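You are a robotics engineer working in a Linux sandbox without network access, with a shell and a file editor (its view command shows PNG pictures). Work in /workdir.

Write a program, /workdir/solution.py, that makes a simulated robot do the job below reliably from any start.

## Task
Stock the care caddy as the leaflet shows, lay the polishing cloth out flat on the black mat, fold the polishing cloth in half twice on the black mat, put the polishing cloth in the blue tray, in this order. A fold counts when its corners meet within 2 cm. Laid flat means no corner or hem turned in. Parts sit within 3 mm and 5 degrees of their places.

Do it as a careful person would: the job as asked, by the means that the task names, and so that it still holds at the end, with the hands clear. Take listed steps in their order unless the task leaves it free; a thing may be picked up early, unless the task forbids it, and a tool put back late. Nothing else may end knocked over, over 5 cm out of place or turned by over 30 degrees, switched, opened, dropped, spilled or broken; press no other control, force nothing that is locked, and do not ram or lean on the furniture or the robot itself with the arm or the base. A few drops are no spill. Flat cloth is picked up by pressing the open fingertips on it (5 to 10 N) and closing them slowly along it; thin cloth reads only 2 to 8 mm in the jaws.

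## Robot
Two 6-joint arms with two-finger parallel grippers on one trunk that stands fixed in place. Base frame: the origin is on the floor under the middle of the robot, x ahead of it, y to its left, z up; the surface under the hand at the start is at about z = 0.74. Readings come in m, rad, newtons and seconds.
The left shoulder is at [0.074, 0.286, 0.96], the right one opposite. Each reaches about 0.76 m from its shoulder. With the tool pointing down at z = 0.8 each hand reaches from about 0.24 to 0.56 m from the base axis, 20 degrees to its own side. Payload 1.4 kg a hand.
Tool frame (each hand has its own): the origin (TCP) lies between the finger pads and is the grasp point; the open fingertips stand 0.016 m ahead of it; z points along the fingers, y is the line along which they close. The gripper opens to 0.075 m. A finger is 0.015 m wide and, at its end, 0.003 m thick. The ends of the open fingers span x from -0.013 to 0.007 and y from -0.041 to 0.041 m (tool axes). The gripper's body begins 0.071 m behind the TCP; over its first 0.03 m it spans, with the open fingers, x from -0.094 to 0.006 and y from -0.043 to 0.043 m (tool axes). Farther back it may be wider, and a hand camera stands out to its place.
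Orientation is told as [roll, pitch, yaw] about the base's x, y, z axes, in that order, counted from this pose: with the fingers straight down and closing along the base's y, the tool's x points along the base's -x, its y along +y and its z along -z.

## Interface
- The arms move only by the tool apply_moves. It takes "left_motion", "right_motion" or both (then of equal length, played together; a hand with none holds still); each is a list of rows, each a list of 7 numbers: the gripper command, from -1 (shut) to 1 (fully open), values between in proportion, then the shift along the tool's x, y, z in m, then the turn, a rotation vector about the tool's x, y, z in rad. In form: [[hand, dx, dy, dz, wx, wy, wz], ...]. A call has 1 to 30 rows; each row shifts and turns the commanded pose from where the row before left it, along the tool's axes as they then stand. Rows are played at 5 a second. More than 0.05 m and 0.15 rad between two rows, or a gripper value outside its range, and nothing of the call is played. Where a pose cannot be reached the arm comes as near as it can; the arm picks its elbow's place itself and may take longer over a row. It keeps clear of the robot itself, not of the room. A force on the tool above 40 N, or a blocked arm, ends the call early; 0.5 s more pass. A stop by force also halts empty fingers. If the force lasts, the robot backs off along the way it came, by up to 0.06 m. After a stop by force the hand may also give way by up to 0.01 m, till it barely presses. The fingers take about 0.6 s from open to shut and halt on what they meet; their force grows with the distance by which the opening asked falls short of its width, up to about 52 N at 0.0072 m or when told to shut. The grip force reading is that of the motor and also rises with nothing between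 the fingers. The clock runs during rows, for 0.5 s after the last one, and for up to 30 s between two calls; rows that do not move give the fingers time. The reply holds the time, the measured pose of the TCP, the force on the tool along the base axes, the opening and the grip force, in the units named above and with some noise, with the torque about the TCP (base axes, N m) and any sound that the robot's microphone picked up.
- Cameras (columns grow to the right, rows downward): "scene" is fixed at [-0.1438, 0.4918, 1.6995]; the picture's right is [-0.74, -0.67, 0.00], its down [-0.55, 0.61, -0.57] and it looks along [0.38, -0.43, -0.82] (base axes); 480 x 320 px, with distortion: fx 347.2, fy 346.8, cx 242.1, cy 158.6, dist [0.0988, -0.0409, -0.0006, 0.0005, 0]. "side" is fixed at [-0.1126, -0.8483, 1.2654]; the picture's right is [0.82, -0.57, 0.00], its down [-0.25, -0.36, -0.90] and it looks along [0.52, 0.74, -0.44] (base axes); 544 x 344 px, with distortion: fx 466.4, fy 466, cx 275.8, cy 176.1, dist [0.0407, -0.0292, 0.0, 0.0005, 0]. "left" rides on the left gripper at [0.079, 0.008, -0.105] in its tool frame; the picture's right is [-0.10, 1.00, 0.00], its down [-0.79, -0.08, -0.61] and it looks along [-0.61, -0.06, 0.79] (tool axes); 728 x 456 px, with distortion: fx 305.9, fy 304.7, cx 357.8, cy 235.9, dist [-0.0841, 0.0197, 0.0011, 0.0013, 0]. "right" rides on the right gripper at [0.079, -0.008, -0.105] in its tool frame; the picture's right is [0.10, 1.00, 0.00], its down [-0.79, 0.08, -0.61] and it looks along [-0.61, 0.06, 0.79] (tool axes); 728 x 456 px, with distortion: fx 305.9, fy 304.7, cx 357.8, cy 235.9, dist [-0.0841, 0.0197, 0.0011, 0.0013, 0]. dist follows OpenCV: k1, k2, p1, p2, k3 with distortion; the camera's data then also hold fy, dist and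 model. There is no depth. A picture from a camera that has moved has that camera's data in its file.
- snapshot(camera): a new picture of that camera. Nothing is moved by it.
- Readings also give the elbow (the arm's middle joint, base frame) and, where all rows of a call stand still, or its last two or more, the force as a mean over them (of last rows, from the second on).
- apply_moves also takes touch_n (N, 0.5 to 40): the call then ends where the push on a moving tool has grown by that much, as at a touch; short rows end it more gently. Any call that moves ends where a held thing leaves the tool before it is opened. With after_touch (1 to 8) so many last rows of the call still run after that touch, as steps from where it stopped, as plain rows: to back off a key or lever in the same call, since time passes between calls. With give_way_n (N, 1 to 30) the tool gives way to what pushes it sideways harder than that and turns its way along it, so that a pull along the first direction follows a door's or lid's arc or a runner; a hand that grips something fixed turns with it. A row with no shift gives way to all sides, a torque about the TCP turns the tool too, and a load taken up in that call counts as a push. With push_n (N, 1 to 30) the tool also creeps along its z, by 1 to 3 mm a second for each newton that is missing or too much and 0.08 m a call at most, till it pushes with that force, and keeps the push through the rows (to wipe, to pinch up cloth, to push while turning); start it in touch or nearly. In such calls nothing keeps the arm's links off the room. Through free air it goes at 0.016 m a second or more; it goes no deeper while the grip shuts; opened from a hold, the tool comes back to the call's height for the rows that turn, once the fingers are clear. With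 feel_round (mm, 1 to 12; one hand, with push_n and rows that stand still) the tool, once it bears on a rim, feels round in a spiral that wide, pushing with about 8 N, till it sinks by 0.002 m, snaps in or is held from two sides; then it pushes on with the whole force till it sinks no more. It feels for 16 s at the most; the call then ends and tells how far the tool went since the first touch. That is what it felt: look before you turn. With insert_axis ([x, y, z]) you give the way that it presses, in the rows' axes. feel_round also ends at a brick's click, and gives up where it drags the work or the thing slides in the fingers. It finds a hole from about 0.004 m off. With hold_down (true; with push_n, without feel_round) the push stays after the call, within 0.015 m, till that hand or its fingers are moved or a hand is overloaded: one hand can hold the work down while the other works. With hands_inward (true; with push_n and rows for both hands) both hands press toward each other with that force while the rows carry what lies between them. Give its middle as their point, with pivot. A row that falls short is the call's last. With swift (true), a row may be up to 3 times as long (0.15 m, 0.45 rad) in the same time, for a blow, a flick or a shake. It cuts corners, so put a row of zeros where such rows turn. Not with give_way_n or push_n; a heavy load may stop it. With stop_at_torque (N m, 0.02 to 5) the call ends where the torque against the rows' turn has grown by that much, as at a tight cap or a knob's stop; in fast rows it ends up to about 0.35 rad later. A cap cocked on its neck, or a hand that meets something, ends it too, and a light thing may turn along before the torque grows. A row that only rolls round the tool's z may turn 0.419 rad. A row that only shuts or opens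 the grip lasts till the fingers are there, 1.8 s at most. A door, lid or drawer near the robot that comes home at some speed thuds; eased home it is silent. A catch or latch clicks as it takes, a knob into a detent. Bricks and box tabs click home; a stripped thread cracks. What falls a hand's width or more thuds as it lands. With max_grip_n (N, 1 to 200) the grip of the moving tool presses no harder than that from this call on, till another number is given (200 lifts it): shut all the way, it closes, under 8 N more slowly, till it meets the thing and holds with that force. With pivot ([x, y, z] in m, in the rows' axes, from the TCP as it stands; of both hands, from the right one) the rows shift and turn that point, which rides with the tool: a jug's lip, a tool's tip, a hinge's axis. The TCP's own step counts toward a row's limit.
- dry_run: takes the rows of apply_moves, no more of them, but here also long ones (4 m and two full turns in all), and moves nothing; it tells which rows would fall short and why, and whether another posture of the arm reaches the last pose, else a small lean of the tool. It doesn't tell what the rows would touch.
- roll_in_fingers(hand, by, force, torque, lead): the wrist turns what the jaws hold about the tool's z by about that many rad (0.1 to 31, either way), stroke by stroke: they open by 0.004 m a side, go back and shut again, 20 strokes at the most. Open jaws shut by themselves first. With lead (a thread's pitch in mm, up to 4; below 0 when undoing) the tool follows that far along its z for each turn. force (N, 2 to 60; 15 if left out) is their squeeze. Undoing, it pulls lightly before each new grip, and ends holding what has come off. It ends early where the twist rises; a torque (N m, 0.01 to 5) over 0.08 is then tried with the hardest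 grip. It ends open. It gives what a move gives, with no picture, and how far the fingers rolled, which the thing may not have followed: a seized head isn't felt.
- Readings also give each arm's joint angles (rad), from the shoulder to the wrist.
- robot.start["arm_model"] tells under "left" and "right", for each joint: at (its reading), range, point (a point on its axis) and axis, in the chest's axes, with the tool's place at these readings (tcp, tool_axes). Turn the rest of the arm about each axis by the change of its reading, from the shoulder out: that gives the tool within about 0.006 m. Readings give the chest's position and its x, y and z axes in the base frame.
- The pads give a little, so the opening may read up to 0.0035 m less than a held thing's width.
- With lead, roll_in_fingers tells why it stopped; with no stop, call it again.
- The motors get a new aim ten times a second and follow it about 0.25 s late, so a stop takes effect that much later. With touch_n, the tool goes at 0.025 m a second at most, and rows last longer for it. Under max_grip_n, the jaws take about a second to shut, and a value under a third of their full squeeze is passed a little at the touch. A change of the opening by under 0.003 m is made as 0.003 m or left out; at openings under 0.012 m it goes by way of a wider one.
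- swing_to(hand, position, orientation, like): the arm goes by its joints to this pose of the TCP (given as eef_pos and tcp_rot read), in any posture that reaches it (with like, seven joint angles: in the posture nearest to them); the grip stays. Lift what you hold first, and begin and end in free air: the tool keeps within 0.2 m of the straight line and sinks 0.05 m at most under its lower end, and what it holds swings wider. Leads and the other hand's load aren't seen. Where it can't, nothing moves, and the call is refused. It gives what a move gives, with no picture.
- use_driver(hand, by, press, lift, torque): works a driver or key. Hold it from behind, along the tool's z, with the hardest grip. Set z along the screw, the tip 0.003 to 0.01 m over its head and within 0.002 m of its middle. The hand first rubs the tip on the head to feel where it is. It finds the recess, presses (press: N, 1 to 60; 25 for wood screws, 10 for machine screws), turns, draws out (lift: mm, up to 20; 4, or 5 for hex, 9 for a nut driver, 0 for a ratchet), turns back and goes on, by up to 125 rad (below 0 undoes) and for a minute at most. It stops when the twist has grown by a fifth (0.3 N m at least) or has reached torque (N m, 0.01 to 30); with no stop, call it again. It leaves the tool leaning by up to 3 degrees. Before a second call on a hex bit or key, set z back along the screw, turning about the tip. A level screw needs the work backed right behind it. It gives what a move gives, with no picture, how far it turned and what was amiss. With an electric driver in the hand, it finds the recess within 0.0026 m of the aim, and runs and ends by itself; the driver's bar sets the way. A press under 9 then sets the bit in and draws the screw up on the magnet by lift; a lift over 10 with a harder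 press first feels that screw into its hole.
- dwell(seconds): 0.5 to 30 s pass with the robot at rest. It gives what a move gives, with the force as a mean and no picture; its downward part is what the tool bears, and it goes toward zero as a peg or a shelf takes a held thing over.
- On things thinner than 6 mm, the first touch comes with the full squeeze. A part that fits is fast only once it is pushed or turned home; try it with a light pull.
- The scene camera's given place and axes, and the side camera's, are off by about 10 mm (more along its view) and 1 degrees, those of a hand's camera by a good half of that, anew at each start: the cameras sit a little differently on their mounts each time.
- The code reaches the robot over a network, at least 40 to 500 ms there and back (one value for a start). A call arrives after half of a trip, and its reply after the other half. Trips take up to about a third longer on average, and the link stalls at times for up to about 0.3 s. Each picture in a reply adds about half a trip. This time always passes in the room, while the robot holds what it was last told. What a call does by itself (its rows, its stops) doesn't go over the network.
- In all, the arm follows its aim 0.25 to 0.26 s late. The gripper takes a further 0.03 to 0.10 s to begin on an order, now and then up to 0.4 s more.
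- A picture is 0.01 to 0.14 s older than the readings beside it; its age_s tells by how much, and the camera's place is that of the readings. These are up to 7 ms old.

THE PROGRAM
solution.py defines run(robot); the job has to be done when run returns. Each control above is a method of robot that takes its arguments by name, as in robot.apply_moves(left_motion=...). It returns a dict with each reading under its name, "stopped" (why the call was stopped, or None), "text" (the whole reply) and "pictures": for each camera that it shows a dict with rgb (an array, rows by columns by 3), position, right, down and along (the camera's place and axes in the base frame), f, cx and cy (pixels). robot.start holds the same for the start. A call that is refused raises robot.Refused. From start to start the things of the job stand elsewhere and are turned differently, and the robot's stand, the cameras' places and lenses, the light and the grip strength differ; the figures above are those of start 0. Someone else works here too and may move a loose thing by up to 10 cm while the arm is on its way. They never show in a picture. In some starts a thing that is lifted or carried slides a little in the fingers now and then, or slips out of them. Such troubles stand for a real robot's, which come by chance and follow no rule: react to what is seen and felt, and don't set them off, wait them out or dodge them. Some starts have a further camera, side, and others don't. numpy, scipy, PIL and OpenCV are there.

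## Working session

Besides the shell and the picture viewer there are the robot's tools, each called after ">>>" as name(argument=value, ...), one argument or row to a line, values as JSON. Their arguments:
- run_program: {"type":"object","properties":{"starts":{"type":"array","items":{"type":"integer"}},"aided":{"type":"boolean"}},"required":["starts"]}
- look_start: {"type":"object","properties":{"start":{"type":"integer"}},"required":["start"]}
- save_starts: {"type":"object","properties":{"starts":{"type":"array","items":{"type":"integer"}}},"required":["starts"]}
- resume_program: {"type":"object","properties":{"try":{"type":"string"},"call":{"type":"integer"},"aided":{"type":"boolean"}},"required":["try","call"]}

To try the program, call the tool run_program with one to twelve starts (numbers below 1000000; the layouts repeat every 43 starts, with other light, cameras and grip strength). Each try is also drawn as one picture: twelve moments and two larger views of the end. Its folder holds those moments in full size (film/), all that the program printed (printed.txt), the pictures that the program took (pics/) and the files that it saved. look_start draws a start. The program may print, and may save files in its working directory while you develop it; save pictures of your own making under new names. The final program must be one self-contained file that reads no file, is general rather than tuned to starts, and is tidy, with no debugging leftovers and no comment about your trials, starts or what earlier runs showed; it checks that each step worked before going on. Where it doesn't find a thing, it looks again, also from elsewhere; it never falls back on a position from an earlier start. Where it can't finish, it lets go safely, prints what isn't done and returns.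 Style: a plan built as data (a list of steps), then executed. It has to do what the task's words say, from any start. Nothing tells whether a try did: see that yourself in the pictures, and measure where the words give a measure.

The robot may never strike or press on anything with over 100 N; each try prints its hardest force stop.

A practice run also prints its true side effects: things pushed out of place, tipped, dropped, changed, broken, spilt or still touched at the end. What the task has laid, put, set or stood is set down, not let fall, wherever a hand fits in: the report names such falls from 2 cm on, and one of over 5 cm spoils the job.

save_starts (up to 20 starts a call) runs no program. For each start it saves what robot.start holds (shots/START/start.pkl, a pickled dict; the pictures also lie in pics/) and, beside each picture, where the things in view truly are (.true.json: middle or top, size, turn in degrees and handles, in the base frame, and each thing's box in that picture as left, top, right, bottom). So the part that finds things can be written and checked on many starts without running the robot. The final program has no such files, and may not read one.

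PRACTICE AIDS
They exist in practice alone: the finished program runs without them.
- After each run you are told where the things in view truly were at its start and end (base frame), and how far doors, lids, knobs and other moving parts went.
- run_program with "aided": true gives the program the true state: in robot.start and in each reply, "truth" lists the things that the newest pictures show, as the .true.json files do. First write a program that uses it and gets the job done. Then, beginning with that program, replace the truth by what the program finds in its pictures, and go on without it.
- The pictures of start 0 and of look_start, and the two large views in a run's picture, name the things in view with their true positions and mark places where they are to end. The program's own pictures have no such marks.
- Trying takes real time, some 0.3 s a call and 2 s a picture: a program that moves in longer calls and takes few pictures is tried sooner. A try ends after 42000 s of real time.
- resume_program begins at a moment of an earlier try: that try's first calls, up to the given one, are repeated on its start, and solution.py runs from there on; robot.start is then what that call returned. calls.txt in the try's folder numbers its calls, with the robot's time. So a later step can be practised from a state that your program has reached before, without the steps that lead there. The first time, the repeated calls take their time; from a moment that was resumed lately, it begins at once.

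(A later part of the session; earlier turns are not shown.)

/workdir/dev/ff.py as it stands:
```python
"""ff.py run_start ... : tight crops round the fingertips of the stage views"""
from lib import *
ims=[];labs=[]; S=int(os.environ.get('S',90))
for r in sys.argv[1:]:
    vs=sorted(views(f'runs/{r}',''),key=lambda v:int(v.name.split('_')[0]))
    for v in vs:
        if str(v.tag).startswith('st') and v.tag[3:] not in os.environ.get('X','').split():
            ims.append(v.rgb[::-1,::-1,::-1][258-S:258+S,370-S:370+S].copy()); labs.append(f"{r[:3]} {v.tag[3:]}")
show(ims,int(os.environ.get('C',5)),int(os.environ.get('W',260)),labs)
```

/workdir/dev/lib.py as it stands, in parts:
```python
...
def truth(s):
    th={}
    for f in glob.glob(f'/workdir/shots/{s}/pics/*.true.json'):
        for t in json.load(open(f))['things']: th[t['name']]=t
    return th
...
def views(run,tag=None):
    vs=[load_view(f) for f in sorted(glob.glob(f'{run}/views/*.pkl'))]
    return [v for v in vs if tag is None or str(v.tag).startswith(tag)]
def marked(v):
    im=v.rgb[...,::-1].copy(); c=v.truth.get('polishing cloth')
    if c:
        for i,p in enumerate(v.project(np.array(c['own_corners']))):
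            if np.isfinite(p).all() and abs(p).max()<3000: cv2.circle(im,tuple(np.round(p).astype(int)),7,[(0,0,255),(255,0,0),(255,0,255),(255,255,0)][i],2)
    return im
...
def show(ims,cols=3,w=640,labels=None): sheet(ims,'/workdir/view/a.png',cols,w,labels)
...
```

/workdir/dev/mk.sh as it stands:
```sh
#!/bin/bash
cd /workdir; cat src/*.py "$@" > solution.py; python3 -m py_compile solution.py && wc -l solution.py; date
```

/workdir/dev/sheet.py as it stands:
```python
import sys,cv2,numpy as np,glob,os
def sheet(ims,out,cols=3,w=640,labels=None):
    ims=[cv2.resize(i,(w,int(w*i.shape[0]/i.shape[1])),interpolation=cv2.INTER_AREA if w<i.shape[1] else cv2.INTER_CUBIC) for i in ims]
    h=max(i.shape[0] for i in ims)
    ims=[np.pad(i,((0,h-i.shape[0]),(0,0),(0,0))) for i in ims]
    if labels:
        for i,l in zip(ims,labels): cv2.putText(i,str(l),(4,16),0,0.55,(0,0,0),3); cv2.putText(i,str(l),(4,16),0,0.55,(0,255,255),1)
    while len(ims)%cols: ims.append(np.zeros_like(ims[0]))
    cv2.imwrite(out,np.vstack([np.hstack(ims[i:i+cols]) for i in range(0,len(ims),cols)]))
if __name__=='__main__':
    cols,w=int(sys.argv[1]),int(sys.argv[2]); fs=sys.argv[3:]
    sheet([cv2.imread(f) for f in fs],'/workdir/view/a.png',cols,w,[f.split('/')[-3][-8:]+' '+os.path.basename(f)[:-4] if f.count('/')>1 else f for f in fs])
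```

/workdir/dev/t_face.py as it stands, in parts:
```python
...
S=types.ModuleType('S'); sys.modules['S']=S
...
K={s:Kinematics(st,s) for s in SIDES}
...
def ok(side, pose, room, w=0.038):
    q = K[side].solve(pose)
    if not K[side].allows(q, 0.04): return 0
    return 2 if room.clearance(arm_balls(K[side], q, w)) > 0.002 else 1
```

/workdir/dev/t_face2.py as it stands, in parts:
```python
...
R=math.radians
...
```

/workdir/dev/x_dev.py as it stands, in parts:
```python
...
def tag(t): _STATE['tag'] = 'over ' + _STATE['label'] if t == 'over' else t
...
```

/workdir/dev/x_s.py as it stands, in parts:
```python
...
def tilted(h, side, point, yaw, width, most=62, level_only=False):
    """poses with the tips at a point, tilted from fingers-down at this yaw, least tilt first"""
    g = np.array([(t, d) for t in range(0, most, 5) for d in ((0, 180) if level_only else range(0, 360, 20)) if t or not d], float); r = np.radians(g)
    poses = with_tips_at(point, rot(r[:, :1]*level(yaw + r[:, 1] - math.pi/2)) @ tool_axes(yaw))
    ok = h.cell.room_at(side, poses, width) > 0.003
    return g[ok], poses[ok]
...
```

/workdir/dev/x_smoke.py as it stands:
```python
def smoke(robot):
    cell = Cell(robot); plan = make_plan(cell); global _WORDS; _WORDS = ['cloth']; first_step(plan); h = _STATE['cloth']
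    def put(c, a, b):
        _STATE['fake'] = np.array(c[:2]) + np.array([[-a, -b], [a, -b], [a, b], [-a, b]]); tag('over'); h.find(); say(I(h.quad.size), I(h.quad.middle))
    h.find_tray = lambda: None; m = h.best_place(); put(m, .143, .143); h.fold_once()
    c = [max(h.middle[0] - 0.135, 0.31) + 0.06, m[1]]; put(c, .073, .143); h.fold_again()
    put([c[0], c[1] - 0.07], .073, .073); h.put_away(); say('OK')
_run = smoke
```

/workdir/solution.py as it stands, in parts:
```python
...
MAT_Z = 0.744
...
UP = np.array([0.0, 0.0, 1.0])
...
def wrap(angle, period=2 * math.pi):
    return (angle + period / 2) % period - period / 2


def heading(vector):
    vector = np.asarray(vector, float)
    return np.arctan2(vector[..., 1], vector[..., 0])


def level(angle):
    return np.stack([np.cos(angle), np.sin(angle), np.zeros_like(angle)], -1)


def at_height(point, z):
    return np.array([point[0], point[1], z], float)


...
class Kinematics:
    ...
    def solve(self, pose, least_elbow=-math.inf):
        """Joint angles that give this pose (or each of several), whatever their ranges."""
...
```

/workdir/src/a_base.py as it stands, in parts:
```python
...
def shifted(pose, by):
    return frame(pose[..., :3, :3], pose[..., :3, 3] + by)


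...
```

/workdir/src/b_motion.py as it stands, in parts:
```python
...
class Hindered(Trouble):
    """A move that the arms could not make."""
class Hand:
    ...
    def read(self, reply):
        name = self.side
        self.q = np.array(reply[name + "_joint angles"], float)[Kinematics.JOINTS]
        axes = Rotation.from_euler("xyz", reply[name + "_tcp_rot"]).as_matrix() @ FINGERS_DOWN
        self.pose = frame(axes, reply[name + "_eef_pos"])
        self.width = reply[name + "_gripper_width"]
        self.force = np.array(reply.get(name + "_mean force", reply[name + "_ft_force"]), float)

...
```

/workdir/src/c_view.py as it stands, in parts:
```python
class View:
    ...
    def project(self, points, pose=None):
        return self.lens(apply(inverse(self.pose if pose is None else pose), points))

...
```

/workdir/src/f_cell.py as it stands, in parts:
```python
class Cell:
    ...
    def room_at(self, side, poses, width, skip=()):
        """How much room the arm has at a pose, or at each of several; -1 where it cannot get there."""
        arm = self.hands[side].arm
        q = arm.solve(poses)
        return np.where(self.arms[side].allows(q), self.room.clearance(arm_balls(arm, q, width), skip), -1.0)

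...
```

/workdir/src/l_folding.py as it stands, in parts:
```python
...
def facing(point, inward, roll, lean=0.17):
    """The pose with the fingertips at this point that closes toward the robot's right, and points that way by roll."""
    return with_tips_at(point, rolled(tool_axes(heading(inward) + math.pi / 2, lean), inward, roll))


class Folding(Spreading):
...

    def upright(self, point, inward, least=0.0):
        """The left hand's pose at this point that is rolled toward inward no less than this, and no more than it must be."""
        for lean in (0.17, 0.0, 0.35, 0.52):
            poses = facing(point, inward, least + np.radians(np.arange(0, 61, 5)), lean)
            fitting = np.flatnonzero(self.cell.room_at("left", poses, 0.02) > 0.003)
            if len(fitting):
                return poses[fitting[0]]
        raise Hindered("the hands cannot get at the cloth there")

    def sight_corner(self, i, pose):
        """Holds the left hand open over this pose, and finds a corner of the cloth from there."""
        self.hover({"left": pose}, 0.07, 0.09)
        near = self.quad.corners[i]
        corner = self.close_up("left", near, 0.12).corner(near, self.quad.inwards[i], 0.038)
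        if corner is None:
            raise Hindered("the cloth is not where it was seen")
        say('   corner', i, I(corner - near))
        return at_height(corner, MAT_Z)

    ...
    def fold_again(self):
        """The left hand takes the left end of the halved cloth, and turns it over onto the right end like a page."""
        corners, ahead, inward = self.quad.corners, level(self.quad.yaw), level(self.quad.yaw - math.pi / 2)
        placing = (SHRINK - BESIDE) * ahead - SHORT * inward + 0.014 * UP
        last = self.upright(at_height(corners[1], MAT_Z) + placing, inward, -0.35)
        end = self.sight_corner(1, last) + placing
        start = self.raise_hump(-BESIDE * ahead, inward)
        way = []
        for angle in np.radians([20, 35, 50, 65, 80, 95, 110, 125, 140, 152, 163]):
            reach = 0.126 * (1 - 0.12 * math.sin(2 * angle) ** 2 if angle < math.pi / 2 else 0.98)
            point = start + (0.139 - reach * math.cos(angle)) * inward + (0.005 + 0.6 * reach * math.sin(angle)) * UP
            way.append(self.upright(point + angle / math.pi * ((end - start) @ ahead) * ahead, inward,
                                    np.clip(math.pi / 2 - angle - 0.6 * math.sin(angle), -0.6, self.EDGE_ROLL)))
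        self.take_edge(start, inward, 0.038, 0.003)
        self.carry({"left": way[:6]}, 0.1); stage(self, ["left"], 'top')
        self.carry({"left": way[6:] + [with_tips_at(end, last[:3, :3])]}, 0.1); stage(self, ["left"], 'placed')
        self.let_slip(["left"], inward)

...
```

```bash
cd /workdir; python3 - <<'E'
p='/workdir/src/l_folding.py'; s=open(p).read()
i=s.index('    def upright('); j=s.index('    def sight_corner(')
s=s[:i]+'''    def tilted(self, point, inward, roll=0.0):
        """The left hand's pose at this point whose roll toward inward comes nearest to this one."""
        changes = np.radians(sorted(range(-45, 61, 5), key=abs))
        for lean in (0.17, 0.0, 0.35, 0.52):
            poses = facing(point, inward, roll + changes, lean)
            fitting = np.flatnonzero(self.cell.room_at("left", poses, 0.02) > 0.003)
            if len(fitting):
                return poses[fitting[0]]
        raise Hindered("the hands cannot get at the cloth there")

'''+s[j:]
s=s.replace('self.upright(','self.tilted(')
open(p,'w').write(s)
E
dev/mk.sh dev/hooks.py dev/x_dev.py dev/x_smoke.py; for s in 5 3; do ./py dev/fake.py $s 200 2>&1 | grep -v -i "deprec\|np.cross" | tail -3| cut -c1-200; done; ls runs/135_start5/ck; echo "136 135_start5 155 look('F');h.fold_again();look('G');h.put_away();look('T')" >> dev/resume.txt; dev/mk.sh dev/hooks.py dev/x_dev.py; cat runs/135_start5/calls.txt | sed -n '1,3p;152,158p' | cut -c1-120
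```

```text
2859 solution.py
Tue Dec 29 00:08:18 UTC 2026
n.py", line 2849, in run | File "/workdir/solution.py", line 2858, in smoke | File "/workdir/solution.py", line 2645, in put_away | File "/workdir/solution.py", line 2562, in tilted
[75 t88.8 r7] END

[91 t106.2 r8] OK
[91 t106.2 r8] END

126.pkl
155.pkl
160.pkl
177.pkl
start.pkl
2851 solution.py
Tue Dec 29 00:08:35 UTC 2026
1 4.2 s apply_moves
2 4.7 s snapshot
3 5.4 s snapshot
152 274.2 s apply_moves
153 277.2 s apply_moves
154 277.6 s snapshot
155 278.4 s snapshot
156 283.3 s apply_moves
157 283.8 s snapshot
158 288.6 s apply_moves
```

```bash
cd /workdir; sed -n 2645p solution.py; cat > dev/t_tr.py <<'E'
from t_face2 import *
S.facing
room=rooms[(0.353,-0.07)]; tr=room.things['tray'].pose; c=at_height(tr[:3,3],MAT_Z); yaw=wrap(heading(tr[:3,0]),math.pi/2); along=level(yaw+math.pi/2); print(c,yaw)
end=c+0.06*along
for p in (end-0.15*along+0.055*UP,end-0.05*along+0.05*UP,end+0.03*UP,end+0.018*UP):
  for lean in (0.17,0,-0.17):
    print(p,lean,[ok('left',S.facing(p,-along,R(r),lean),room,0.02) for r in range(-20,60,10)], K['left'].solve(S.facing(p,-along,0.2,lean)))
E
./py dev/t_tr.py | tail -13
```

```text
        way += [self.tilted(point + rise * UP, -along, roll) for point, rise, roll in (
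[0.29 0.29 0.74] 0.1047197551196597
[0.3 0.2 0.8] 0.17 [2, 2, 2, 2, 2, 2, 1, 1] [0.24 0.11 2.43 0.38 1.44 0.37]
[0.3 0.2 0.8] 0 [2, 2, 2, 2, 2, 2, 2, 2] [0.2  0.26 2.25 0.56 1.38 0.31]
[0.3 0.2 0.8] -0.17 [2, 2, 2, 2, 2, 2, 2, 2] [0.18 0.42 2.08 0.75 1.33 0.26]
[0.29 0.3  0.79] 0.17 [2, 2, 2, 2, 2, 1, 1, 1] [-0.16  0.09  2.47  0.42  1.36 -0.03]
[0.29 0.3  0.79] 0 [2, 2, 2, 2, 2, 2, 2, 1] [-0.15  0.25  2.29  0.61  1.37 -0.05]
[0.29 0.3  0.79] -0.17 [2, 2, 2, 2, 2, 2, 2, 2] [-0.14  0.41  2.12  0.79  1.38 -0.07]
[0.28 0.35 0.77] 0.17 [1, 1, 1, 1, 1, 1, 1, 1] [-0.37  0.2   2.45  0.38  1.34 -0.23]
[0.28 0.35 0.77] 0 [2, 2, 2, 2, 2, 2, 1, 1] [-0.33  0.34  2.28  0.57  1.38 -0.23]
[0.28 0.35 0.77] -0.17 [2, 2, 2, 2, 2, 2, 2, 2] [-0.31  0.49  2.1   0.76  1.41 -0.23]
[0.28 0.35 0.76] 0.17 [1, 1, 1, 1, 1, 1, 1, 1] [-0.37  0.24  2.47  0.32  1.34 -0.23]
[0.28 0.35 0.76] 0 [2, 2, 2, 2, 2, 1, 1, 1] [-0.33  0.38  2.29  0.52  1.38 -0.23]
[0.28 0.35 0.76] -0.17 [2, 2, 2, 2, 2, 2, 2, 2] [-0.31  0.53  2.11  0.71  1.41 -0.23]
```

```bash
cd /workdir; sed -i 's/for lean in (0.17, 0.0, 0.35, 0.52):/for lean in (0.17, 0.0, 0.35, -0.17, 0.52):/' src/l_folding.py; dev/mk.sh dev/hooks.py dev/x_dev.py dev/x_smoke.py; for s in 5; do ./py dev/fake.py $s 200 2>&1 | grep -v -i "deprec\|np.cross" | tail -3| cut -c1-200; done; dev/mk.sh dev/hooks.py dev/x_dev.py
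```

```text
2859 solution.py
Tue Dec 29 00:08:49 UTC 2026
[91 t107.4 r8] OK
[91 t107.4 r8] END

2851 solution.py
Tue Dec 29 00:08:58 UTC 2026
```

>>> resume_program(
  try="135_start5",
  call=155,
  aided=true,
)

```text
start 5: the program ran to its end; ended at 392 s after 54 calls; force stops 0; side effects: none; picture: runs/136_start5/film.png
truly, at the start (base frame, m): floor oil bottle middle [0.219, -0.456, 0.79], turned -174.0 degrees; beeswax jar middle [0.288, -0.432, 0.76], turned 9.0 degrees; felt buffer middle [0.3, -0.551, 0.764], turned -9.0 degrees; light stain pot middle [0.24, -0.352, 0.763], turned -49.0 degrees; dark stain pot middle [0.279, -0.297, 0.763], turned -172.0 degrees; polishing cloth middle [0.47, 0.301, 0.76], its own corners [[0.431, 0.285, 0.741], [0.487, 0.192, 0.741], [0.421, 0.252, 0.747], [0.538, 0.385, 0.743]], 22% lying open; black mat top [0.353, -0.07, 0.744], turned -90.0 degrees; tray top [0.283, 0.285, 0.744], turned -92.0 degrees; care caddy middle [0.423, -0.395, 0.753], turned -90.0 degrees; blue tray middle [0.283, 0.285, 0.75], turned -92.0 degrees; leaflet middle [0.679, -0.193, 0.873], turned -100.0 degrees
truly, at the end (base frame, m): floor oil bottle middle [0.219, -0.456, 0.79], turned -174.0 degrees; beeswax jar middle [0.288, -0.432, 0.76], turned 9.0 degrees; felt buffer middle [0.3, -0.551, 0.764], turned -9.0 degrees; light stain pot middle [0.24, -0.352, 0.763], turned -49.0 degrees; dark stain pot middle [0.279, -0.297, 0.763], turned -172.0 degrees; polishing cloth middle [0.275, 0.295, 0.749], its own corners [[0.33, 0.222, 0.746], [0.352, 0.25, 0.751], [0.357, 0.232, 0.752], [0.332, 0.221, 0.747]], 28% lying open; black mat top [0.353, -0.07, 0.744], turned -90.0 degrees; tray top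 [0.283, 0.285, 0.744], turned -92.0 degrees; blue tray middle [0.283, 0.285, 0.75], turned -92.0 degrees; shipping label middle [0.323, 0.555, 0.815], turned -90.0 degrees; label feeder middle [0.349, 0.555, 0.777], turned -90.0 degrees; care caddy middle [0.423, -0.395, 0.753], turned -90.0 degrees; yellow plug middle [0.33, -0.68, 0.747], turned -90.0 degrees; yellow lead middle [0.231, -0.71, 0.743]; yellow plug middle [0.33, -0.74, 0.747], turned -90.0 degrees; gypsum cube middle [0.423, -0.748, 0.775], turned -90.0 degrees
```

```bash
cd /workdir; cat runs/136_start5/log.txt | cut -c1-260; S=130 C=5 W=300 ./py dev/ff.py 136_start5
```

```text
[158 t280.8 r235] STATE Fr open 0.5 area 0.0421 sides [146,288,142,291] fill 0.987 dent 1 yaw -0 box [146,292] mat 1 MEET {21:10,30:4} z [7,1,2,9]
[160 t287.1 r246]    corner 1 [-3,-2,0]
[162 t292.1 r258]    corner 2 [1,0,0]
[169 t304.4 r337]    ST hump 0:[54,-279,7] 1:[50,7,1] 2:[44,7,2] 3:[58,-279,8] z 3 w [302] top 22 F [-1. -0. 14.]
[173 t313.4 r364]    ST before 0:[56,-297,6] 1:[59,-12,1] 2:[52,-10,2] 3:[60,-297,8] z 24 w [384] top 17 F [-1. -0.  1.]
[175 t316.0 r377]    ST under 0:[59,-264,7] 1:[63,20,1] 2:[56,21,2] 3:[63,-264,8] z 21 w [384] top 19 F [-0.  1.  0.]
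[177 t324.0 r433]    ST shut 0:[60,-263,7] 1:[59,21,1] 2:[54,21,3] 3:[64,-263,8] z 19 w [20] top 29 F [0. 0. 0.]
[179 t329.1 r477]    ST top 0:[49,-135,7] 1:[54,1,34] 2:[63,-26,65] 3:[53,-135,8] z 79 w [20] top 97 F [-2.  2. -1.]
[181 t332.8 r506]    ST placed 0:[40,-27,5] 1:[51,15,8] 2:[69,-14,11] 3:[43,-27,7] z 17 w [20] top 42 F [0. 0. 2.]
[187 t343.2 r560] STATE Gr open 0.28 area 0.0227 sides [172,148,150,138] fill 0.906 dent 7 yaw 5 box [170,147] mat 1 at [[-13,-11,2],[8,19,6],[16,3,5],[-10,-11,3]] MAX 36 xy 36
[191 t353.1 r573]    corner 2 [5,0,0]
[195 t359.9 r583]    ST before 0:[46,-150,2] 1:[67,-121,6] 2:[75,-137,5] 3:[49,-150,3] z 26 w [440] top 22 F [0. 0. 0.]
[197 t362.5 r592]    ST under 0:[41,-117,2] 1:[63,-88,6] 2:[71,-104,5] 3:[44,-117,4] z 25 w [440] top 24 F [-1.  0.  1.]
[199 t370.9 r655]    ST shut 0:[40,-118,2] 1:[63,-90,5] 2:[70,-106,5] 3:[43,-118,3] z 24 w [27] top 34 F [-0.  0.  0.]
[201 t376.1 r699]    ST rim 0:[45,-112,5] 1:[66,-83,6] 2:[74,-98,9] 3:[48,-112,7] z 54 w [25] top 68 F [ 1. -2. -0.]
[202 t381.8 r747]    note apply_moves {} {'the left forearm leant on something, up to 7 N': ''}
[203 t381.8 r754]    ST in 0:[43,-135,2] 1:[64,-106,7] 2:[70,-124,8] 3:[45,-136,3] z 18 w [22] top 33 F [ 1.  0. -1.]
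[209 t391.4 r794] STATE Tr open 0.28 area 0.0224 sides [169,145,148,137] fill 0.888 dent 6 yaw 1 box [169,149] mat 0 at [[-13,-9,2],[9,19,7],[14,1,8],[-11,-10,3]] MAX 36 xy 36 tray [87,79] mid [0,-5] top 0.769
[209 t391.4 r794] END
```

View /workdir/view/a.png

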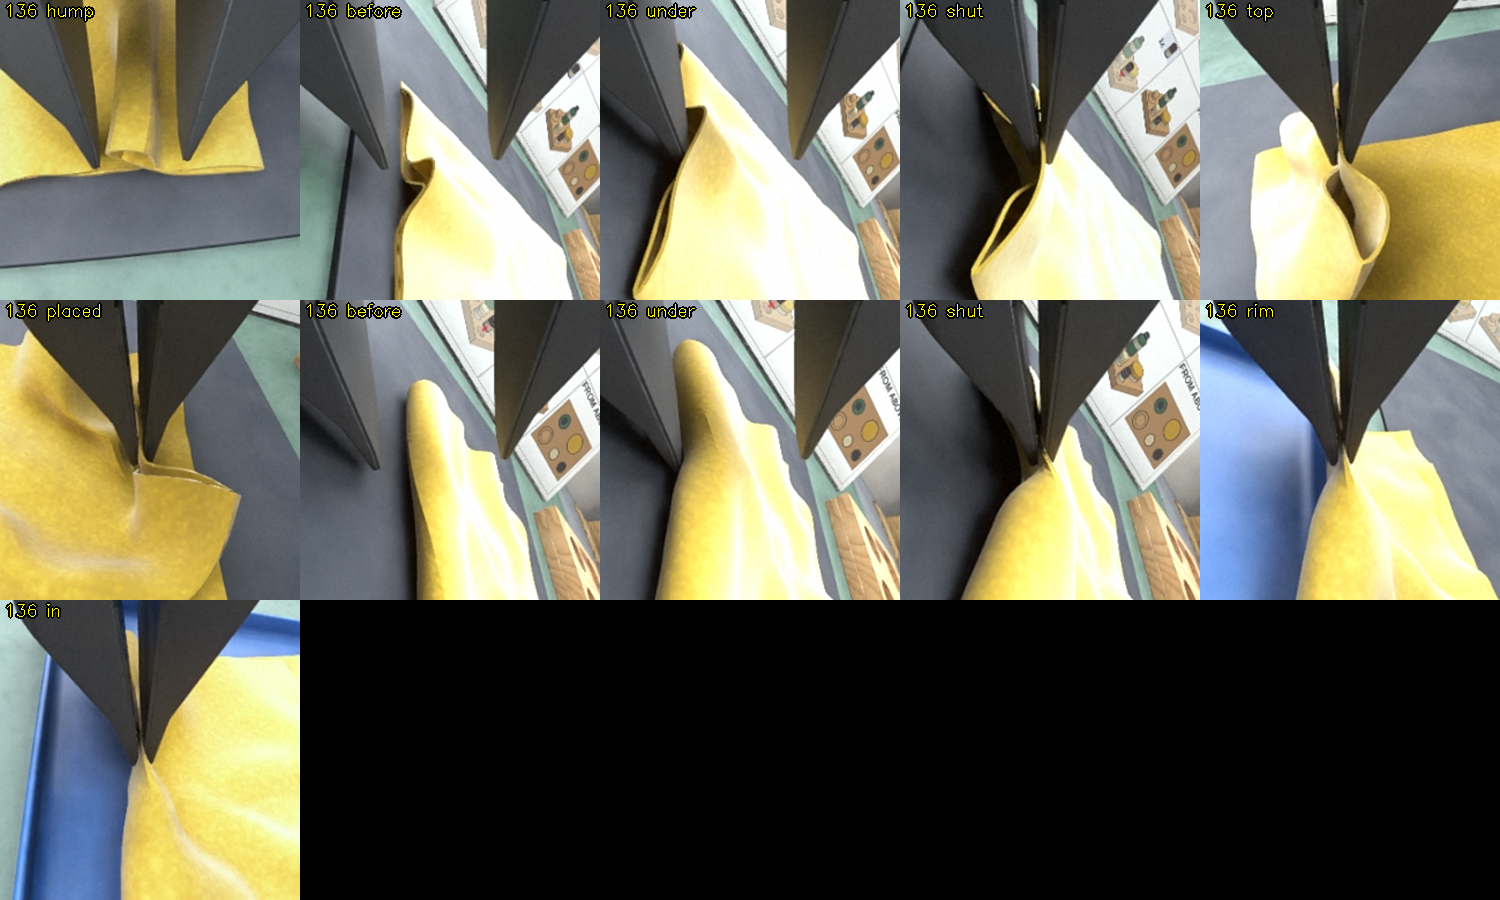

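```bash
cd /workdir; sed -n '1,60p' runs/136_start5/calls.log | cut -d'|' -f1 | cut -c1-130
```

```text
156 280.8 go l tips [304,145,320] aim [0,0,2] F [-1.3,0.4,-1.1] w 74.5 tilt 123 
159 287.1 go l tips [375,-159,104] aim [-73,298,216] F [-2.5,2.9,0.5] w 69.4 tilt -264 
161 292.1 go l tips [365,98,88] aim [7,-253,15] F [0.9,-0.8,0.0] w 69.4 tilt -2 
163 295.0 go l tips [368,86,10] aim [-1,11,81] F [0.1,-0.3,0.4] w 69.4 tilt 2 
164 296.2 trim l tips [365,85,9] aim [-1,4,-5] F [0.6,0.2,-0.1] w 69.4 tilt -1 
165 297.8 go l tips [365,85,4] aim [-2,1,2] F [0.4,-0.0,7.4] w 69.4 tilt 4 
166 299.1 go l tips [366,86,4] aim [-4,2,-9] F [-2.3,2.0,4.3] w 69.6 tilt -1 
167 300.5 go l tips [365,86,3] aim [3,-2,-11] F [-1.5,-0.1,13.1] w 69.6 tilt -1 
168 304.4 set_grips l tips [367,86,3] aim [-5,2,-26] F [-1.1,-0.1,13.7] w 30.2 tilt 13 
170 306.8 go l tips [367,85,43] aim [-5,4,-66] F [-0.6,0.6,-0.3] w 30.2 tilt 13 
171 311.9 go l tips [362,114,56] aim [6,-44,-3] F [-0.5,-0.5,0.0] w 38.4 tilt -860 
172 313.4 go l tips [365,104,24] aim [0,10,38] F [-0.6,-0.2,0.9] w 38.4 tilt -866 
174 316.0 go l tips [362,71,21] aim [7,31,2] F [-0.1,1.0,0.2] w 38.4 tilt -868 
176 324.0 set_grips l tips [361,70,19] aim [1,1,-2] F [0.2,0.3,0.3] w 2.0 tilt -865 
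178 329.1 go l tips [372,-58,79] aim [-12,143,-67] F [-1.6,2.0,-0.9] w 2.0 tilt 162 
180 332.8 go l tips [379,-173,17] aim [-10,109,61] F [0.2,0.3,1.8] w 2.0 tilt -259 
182 335.5 set_grips l tips [379,-173,17] aim [-3,2,0] F [-0.1,0.2,0.6] w 17.8 tilt -263 
183 337.2 go l tips [370,-202,14] aim [5,31,3] F [-0.6,1.4,0.3] w 17.8 tilt -263 
184 338.8 go l tips [364,-190,61] aim [4,-12,-49] F [1.6,-2.7,-0.6] w 17.8 tilt -311 
185 343.2 go l tips [303,141,315] aim [65,-326,-237] F [1.3,0.1,0.2] w 75.0 tilt 114 
188 347.9 go l tips [248,274,256] aim [50,-121,56] F [1.4,-0.4,0.6] w 75.0 tilt -4 
190 353.1 go l tips [361,-61,104] aim [-112,327,151] F [-1.7,1.4,0.0] w 70.0 tilt 2 
192 357.1 go l tips [372,-40,57] aim [-5,-37,53] F [0.2,-0.5,-0.8] w 44.0 tilt -862 
193 358.6 go l tips [376,-49,24] aim [-3,9,40] F [0.2,0.3,0.0] w 44.0 tilt -868 
194 359.9 trim l tips [374,-51,26] aim [4,0,-2] F [0.0,0.2,0.0] w 44.0 tilt -870 
196 362.5 go l tips [378,-85,25] aim [-6,34,2] F [-1.1,0.4,0.9] w 44.0 tilt -869 
198 370.9 set_grips l tips [379,-86,24] aim [-1,1,-4] F [-0.2,0.4,0.4] w 2.7 tilt -867 
200 376.1 go l tips [282,206,54] aim [93,-277,-44] F [1.1,-1.8,-0.3] w 2.5 tilt -495 
202 381.8 go l tips [287,357,18] aim [-11,-135,36] F [1.2,0.4,-0.6] w 2.2 tilt -207 
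204 384.8 set_grips l tips [286,358,18] aim [1,2,0] F [0.3,0.4,-0.4] w 29.5 tilt -198 
205 386.2 go l tips [286,362,78] aim [0,-2,-59] F [-0.3,-0.7,-1.8] w 29.5 tilt -198 
206 388.6 go l tips [250,299,256] aim [41,68,-173] F [-0.2,-0.5,-0.6] w 74.8 tilt -7 
208 391.4 go l tips [249,360,215] aim [-1,-58,46] F [0.3,0.0,0.6] w 74.8 tilt -0 
```

```bash
cd /workdir; grep -n "p1\|p2\|p3" dev/resume.txt; for r in 119 120 121 122 123 124 125 126 127 128 129; do echo $r; grep -h "ST top\|ST placed\|STATE G" runs/${r}_*/log.txt | cut -c20-200; done
```

```text
53:119 118_start4 258 look('F');p1(h);look('G')
54:120 118_start4 258 look('F');p1(h,W=70,W2=30);look('G')
55:121 118_start4 258 look('F');p1(h,W=55,W2=16);look('G')
56:122 118_start4 258 look('F');p1(h,W=70,W2=30);look('G')
57:123 118_start4 258 look('F');p1(h,-1,W=74,W2=30,inset=8,roll=63,depth=15);look('G')
58:124 118_start4 258 look('F');p1(h,W=70,W2=30,aside=-16);look('G')
59:125 118_start4 258 look('F');p1(h,W=70,W2=30,aside=-5,high=0.6,lead=35);look('G')
60:126 118_start4 258 look('F');p1(h,W=70,W2=30,twist=35,lead=25);look('G')
61:127 118_start4 258 look('F');p2(h);look('G')
62:128 118_start4 258 look('F');p2(h,W=48,edge=4,aside=8,high=0.8,zs=10);look('G')
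63:129 118_start4 258 look('F');p3(h);look('F');p3(h,roll=24,Wi=52,depth=8);look('F')
66:132 118_start5 123 look();hump1(h,'left',2,3,45,0);hump1(h,'right',1,0,60,0);hump1(h,'left',3,0,55,14);hump1(h,'right',0,3,70,22);look('F')
119
   ST top 0:[66,119,-124] 1:[30,-39,-22] 2:[91,-54,-135] 3:[62,124,-128] w [2,75]
   ST placed 0:[65,6,-7] 1:[60,6,8] 2:[106,-123,-13] 3:[62,8,-9] w [2,75]
STATE Gr open 0.33 area 0.0265 sides [246,133,123,253] fill 0.703 dent 72 yaw -4 box [189,199] mat 1 MEET {10:14,30:4,31:14} z [6,18,1,4]
120
TATE Gr open 0.5 area 0.0415 sides [145,284,143,288] fill 0.959 dent 5 yaw -3 box [149,291] mat 1 MEET {21:5,30:6} z [12,1,1,8]
121
TATE Gr open 0.5 area 0.0410 sides [146,284,139,289] fill 0.942 dent 2 yaw -3 box [149,292] mat 1 MEET {21:10,30:6} z [9,5,1,7]
122
  ST top 0:[65,116,-124] 1:[62,-11,2] 2:[56,-13,4] 3:[62,121,-128] w [3,75]
  ST placed 0:[63,-1,-14] 1:[57,15,7] 2:[44,-14,22] 3:[61,1,-15] w [3,75]
TATE Gr open 0.27 area 0.0218 sides [134,174,167,133] fill 0.891 dent 37 yaw -5 box [151,161] mat 0 at [[4,11,4],[-1,-16,8],[-3,-5,8],[2,10,2]] MAX 27 xy 26
123
  ST top 0:[52,-39,-1] 1:[70,117,-126] 2:[67,121,-126] 3:[83,-62,-126] w [75,2]
  ST placed 0:[66,-3,-5] 1:[68,-1,-18] 2:[64,1,-18] 3:[85,-121,-18] w [75,2]
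TATE Gr open 0.32 area 0.0248 sides [139,214,172,160] fill 0.775 dent 33 yaw 0 box [160,200] mat 1 MEET {10:33,20:29,21:5} z [24,1,1,1]
124
  ST top 0:[84,127,-120] 1:[23,-3,-35] 2:[91,-13,-124] 3:[80,130,-122] w [2,75]
  ST placed 0:[84,16,-9] 1:[67,12,12] 2:[111,-98,-17] 3:[80,19,-12] w [2,75]
TATE Gr open 0.3 area 0.0243 sides [152,122,172,183] fill 0.804 dent 64 yaw -1 box [177,171] mat 1 MEET {10:18,20:116,30:4,31:16,32:119} z [7,17,1,6]
125
  ST top 0:[71,124,-67] 1:[59,25,-11] 2:[57,16,-7] 3:[67,128,-71] w [3,75]
  ST placed 0:[72,23,-18] 1:[65,13,1] 2:[58,10,3] 3:[69,26,-21] w [3,75]
TATE Gr open 0.27 area 0.0218 sides [147,148,147,145] fill 0.978 dent 1 yaw -2 box [150,148] mat 1 at [[6,-2,5],[-4,-1,17],[-5,6,13],[4,-3,3]] MAX 16 xy 14
126
  ST top 0:[65,125,-119] 1:[44,17,-2] 2:[52,-15,4] 3:[61,128,-123] w [2,75]
  ST placed 0:[61,22,-16] 1:[53,13,15] 2:[49,-20,14] 3:[59,24,-18] w [2,75]
TATE Gr open 0.28 area 0.0234 sides [148,160,154,155] fill 0.943 dent 13 yaw -6 box [155,160] mat 0 at [[1,10,4],[-3,-13,7],[3,-6,11],[-1,9,2]] MAX 24 xy 23
127
 ST top 0:[67,114,-68] 1:[60,-10,-27] 2:[90,-101,-77] 3:[62,122,-71] w [2,75]
  ST placed 0:[66,12,-7] 1:[62,-23,2] 2:[101,-113,-13] 3:[62,17,-9] w [2,75]
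TATE Gr open 0.3 area 0.0240 sides [216,132,136,218] fill 0.746 dent 70 yaw -9 box [178,181] mat 0 MEET {10:32,21:101,30:6,31:37} z [6,16,1,4]
128
 ST top 0:[62,113,-90] 1:[56,-18,-21] 2:[90,-70,-100] 3:[57,120,-92] w [2,75]
  ST placed 0:[63,9,-9] 1:[53,-30,-6] 2:[82,-122,-11] 3:[59,13,-11] w [2,75]
TATE Gr open 0.28 area 0.0228 sides [178,112,149,185] fill 0.765 dent 57 yaw -9 box [182,164] mat 0 MEET {10:37,21:98,30:5,31:41} z [5,14,3,4]
129
```

```bash
cd /workdir; ./py - <<'E'
import sys; sys.path.insert(0,'dev')
from lib import *
vs=sorted(views('runs/136_start5',''),key=lambda v:int(v.name.split('_')[0]))
ims=[marked(v)[::-1,::-1] for v in vs if v.name[:3] in ('160','162','179','181','186','187')]
show(ims,3,620,[v.name for v in vs if v.name[:3] in ('160','162','179','181','186','187')])
E
```

```text
(no output)
```

View /workdir/view/a.png

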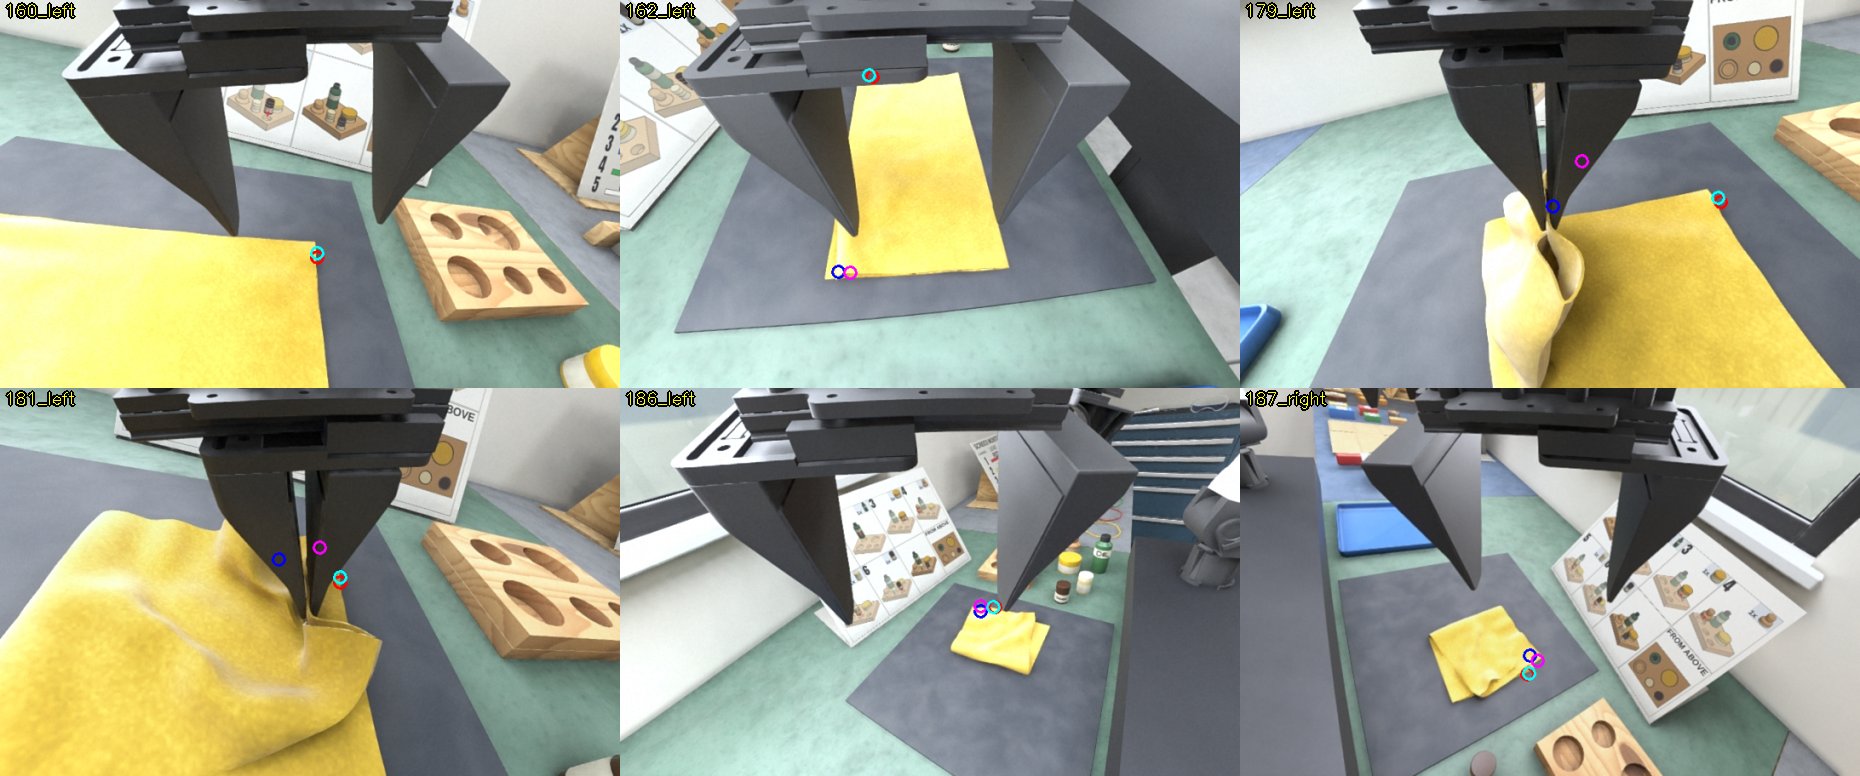

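```bash
cd /workdir; python3 - <<'E'
p='/workdir/src/l_folding.py'; s=open(p).read()
s=s.replace("end = self.sight_corner(1, last) + placing","end = self.sight_corner(1, shifted(last, 0.04 * ahead)) + placing")
open(p,'w').write(s)
E
echo "137 135_start5 155 look('F');knob(BESIDE=0.045,SHRINK=0.002);h.fold_again();look('G')" >> dev/resume.txt; dev/mk.sh dev/hooks.py dev/x_dev.py
```

```text
2851 solution.py
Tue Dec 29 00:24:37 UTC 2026
```

>>> resume_program(
  try="135_start5",
  call=155,
  aided=true,
)

```text
start 5: the program ran to its end; ended at 333 s after 31 calls; force stops 0; side effects: none; picture: runs/137_start5/film.png
truly, at the start (base frame, m): floor oil bottle middle [0.219, -0.456, 0.79], turned -174.0 degrees; beeswax jar middle [0.288, -0.432, 0.76], turned 9.0 degrees; felt buffer middle [0.3, -0.551, 0.764], turned -9.0 degrees; light stain pot middle [0.24, -0.352, 0.763], turned -49.0 degrees; dark stain pot middle [0.279, -0.297, 0.763], turned -172.0 degrees; polishing cloth middle [0.47, 0.301, 0.76], its own corners [[0.431, 0.285, 0.741], [0.487, 0.192, 0.741], [0.421, 0.252, 0.747], [0.538, 0.385, 0.743]], 22% lying open; black mat top [0.353, -0.07, 0.744], turned -90.0 degrees; tray top [0.283, 0.285, 0.744], turned -92.0 degrees; care caddy middle [0.423, -0.395, 0.753], turned -90.0 degrees; blue tray middle [0.283, 0.285, 0.75], turned -92.0 degrees; leaflet middle [0.679, -0.193, 0.873], turned -100.0 degrees
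truly, at the end (base frame, m): floor oil bottle middle [0.219, -0.456, 0.79], turned -174.0 degrees; beeswax jar middle [0.288, -0.432, 0.76], turned 9.0 degrees; felt buffer middle [0.3, -0.551, 0.764], turned -9.0 degrees; light stain pot middle [0.24, -0.352, 0.763], turned -49.0 degrees; dark stain pot middle [0.279, -0.297, 0.763], turned -172.0 degrees; polishing cloth middle [0.367, -0.05, 0.747], its own corners [[0.419, -0.196, 0.751], [0.443, 0.083, 0.745], [0.438, 0.086, 0.746], [0.422, -0.197, 0.753]], 50% lying open; black mat top [0.353, -0.07, 0.744], turned -90.0 degrees; tray top [0.283, 0.285, 0.744], turned -92.0 degrees; blue tray middle [0.283, 0.285, 0.75], turned -92.0 degrees; care caddy middle [0.423, -0.395, 0.753], turned -90.0 degrees
```

```bash
cd /workdir; cat > dev/gg.py <<'E'
"""gg.py run_start ... : stage views (whole) and the last overview as ortho"""
from lib import *
ims=[];labs=[]; X=os.environ.get('X','').split()
for r in sys.argv[1:]:
    vs=sorted(views(f'runs/{r}',''),key=lambda v:int(v.name.split('_')[0]))
    for v in vs:
        if str(v.tag).startswith('st') and v.tag[3:] not in X:
            ims.append(marked(v)[::-1,::-1][96:456,190:550].copy()); labs.append(f"{r[:3]} {v.tag[3:]}")
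    for v in [v for v in vs if str(v.tag).startswith('over')][-2:]:
        c=v.project(np.array(v.truth['polishing cloth']['centre'])); x,y=np.clip(np.round(c).astype(int),90,[728-90,456-90]); ims.append(marked(v)[y-90:y+90,x-90:x+90][::-1,::-1].copy()); labs.append(v.name)
show([cv2.resize(i,(360,360)) for i in ims],int(os.environ.get('C',4)),int(os.environ.get('W',330)),labs)
E
cat runs/137_start5/log.txt | cut -c1-220; ./py dev/gg.py 137_start5
```

```text
[158 t280.8 r8] STATE Fr open 0.5 area 0.0421 sides [146,289,142,290] fill 0.987 dent 1 yaw -0 box [146,292] mat 1 MEET {21:10,30:4} z [7,1,2,9]
[160 t287.0 r15]    corner 1 [-4,-4,0]
[162 t292.2 r22]    corner 2 [1,0,0]
[171 t306.9 r100]    ST hump 0:[16,-281,7] 1:[17,3,1] 2:[6,4,2] 3:[20,-281,9] z 4 w [297] top 27 F [-1.  0.  8.]
[178 t319.5 r141]    ST before 0:[24,-301,7] 1:[47,-22,1] 2:[41,-19,2] 3:[27,-302,9] z 23 w [377] top 20 F [ 2.  0. -0.]
[180 t322.0 r153]    ST under 0:[26,-268,7] 1:[49,11,1] 2:[44,14,3] 3:[29,-269,9] z 22 w [377] top 20 F [1. 1. 0.]
[182 t325.1 r168]    ST shut 0:[25,-268,7] 1:[49,11,1] 2:[43,14,2] 3:[28,-269,9] z 22 w [0] top 19 F [-0.  0.  0.]
[183 t327.3 r174] ERROR File "solution.py", line 2824, in first_step | File "solution.py", line 2613, in fold_again | File "solution.py", line 2598, in take_edge
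[186 t331.7 r184] STATE Gr open 0.5 area 0.0410 sides [149,283,135,292] fill 0.956 dent 2 yaw -4 box [147,292] mat 1 MEET {21:5,30:3} z [7,1,2,9]
[186 t331.7 r184] END
```

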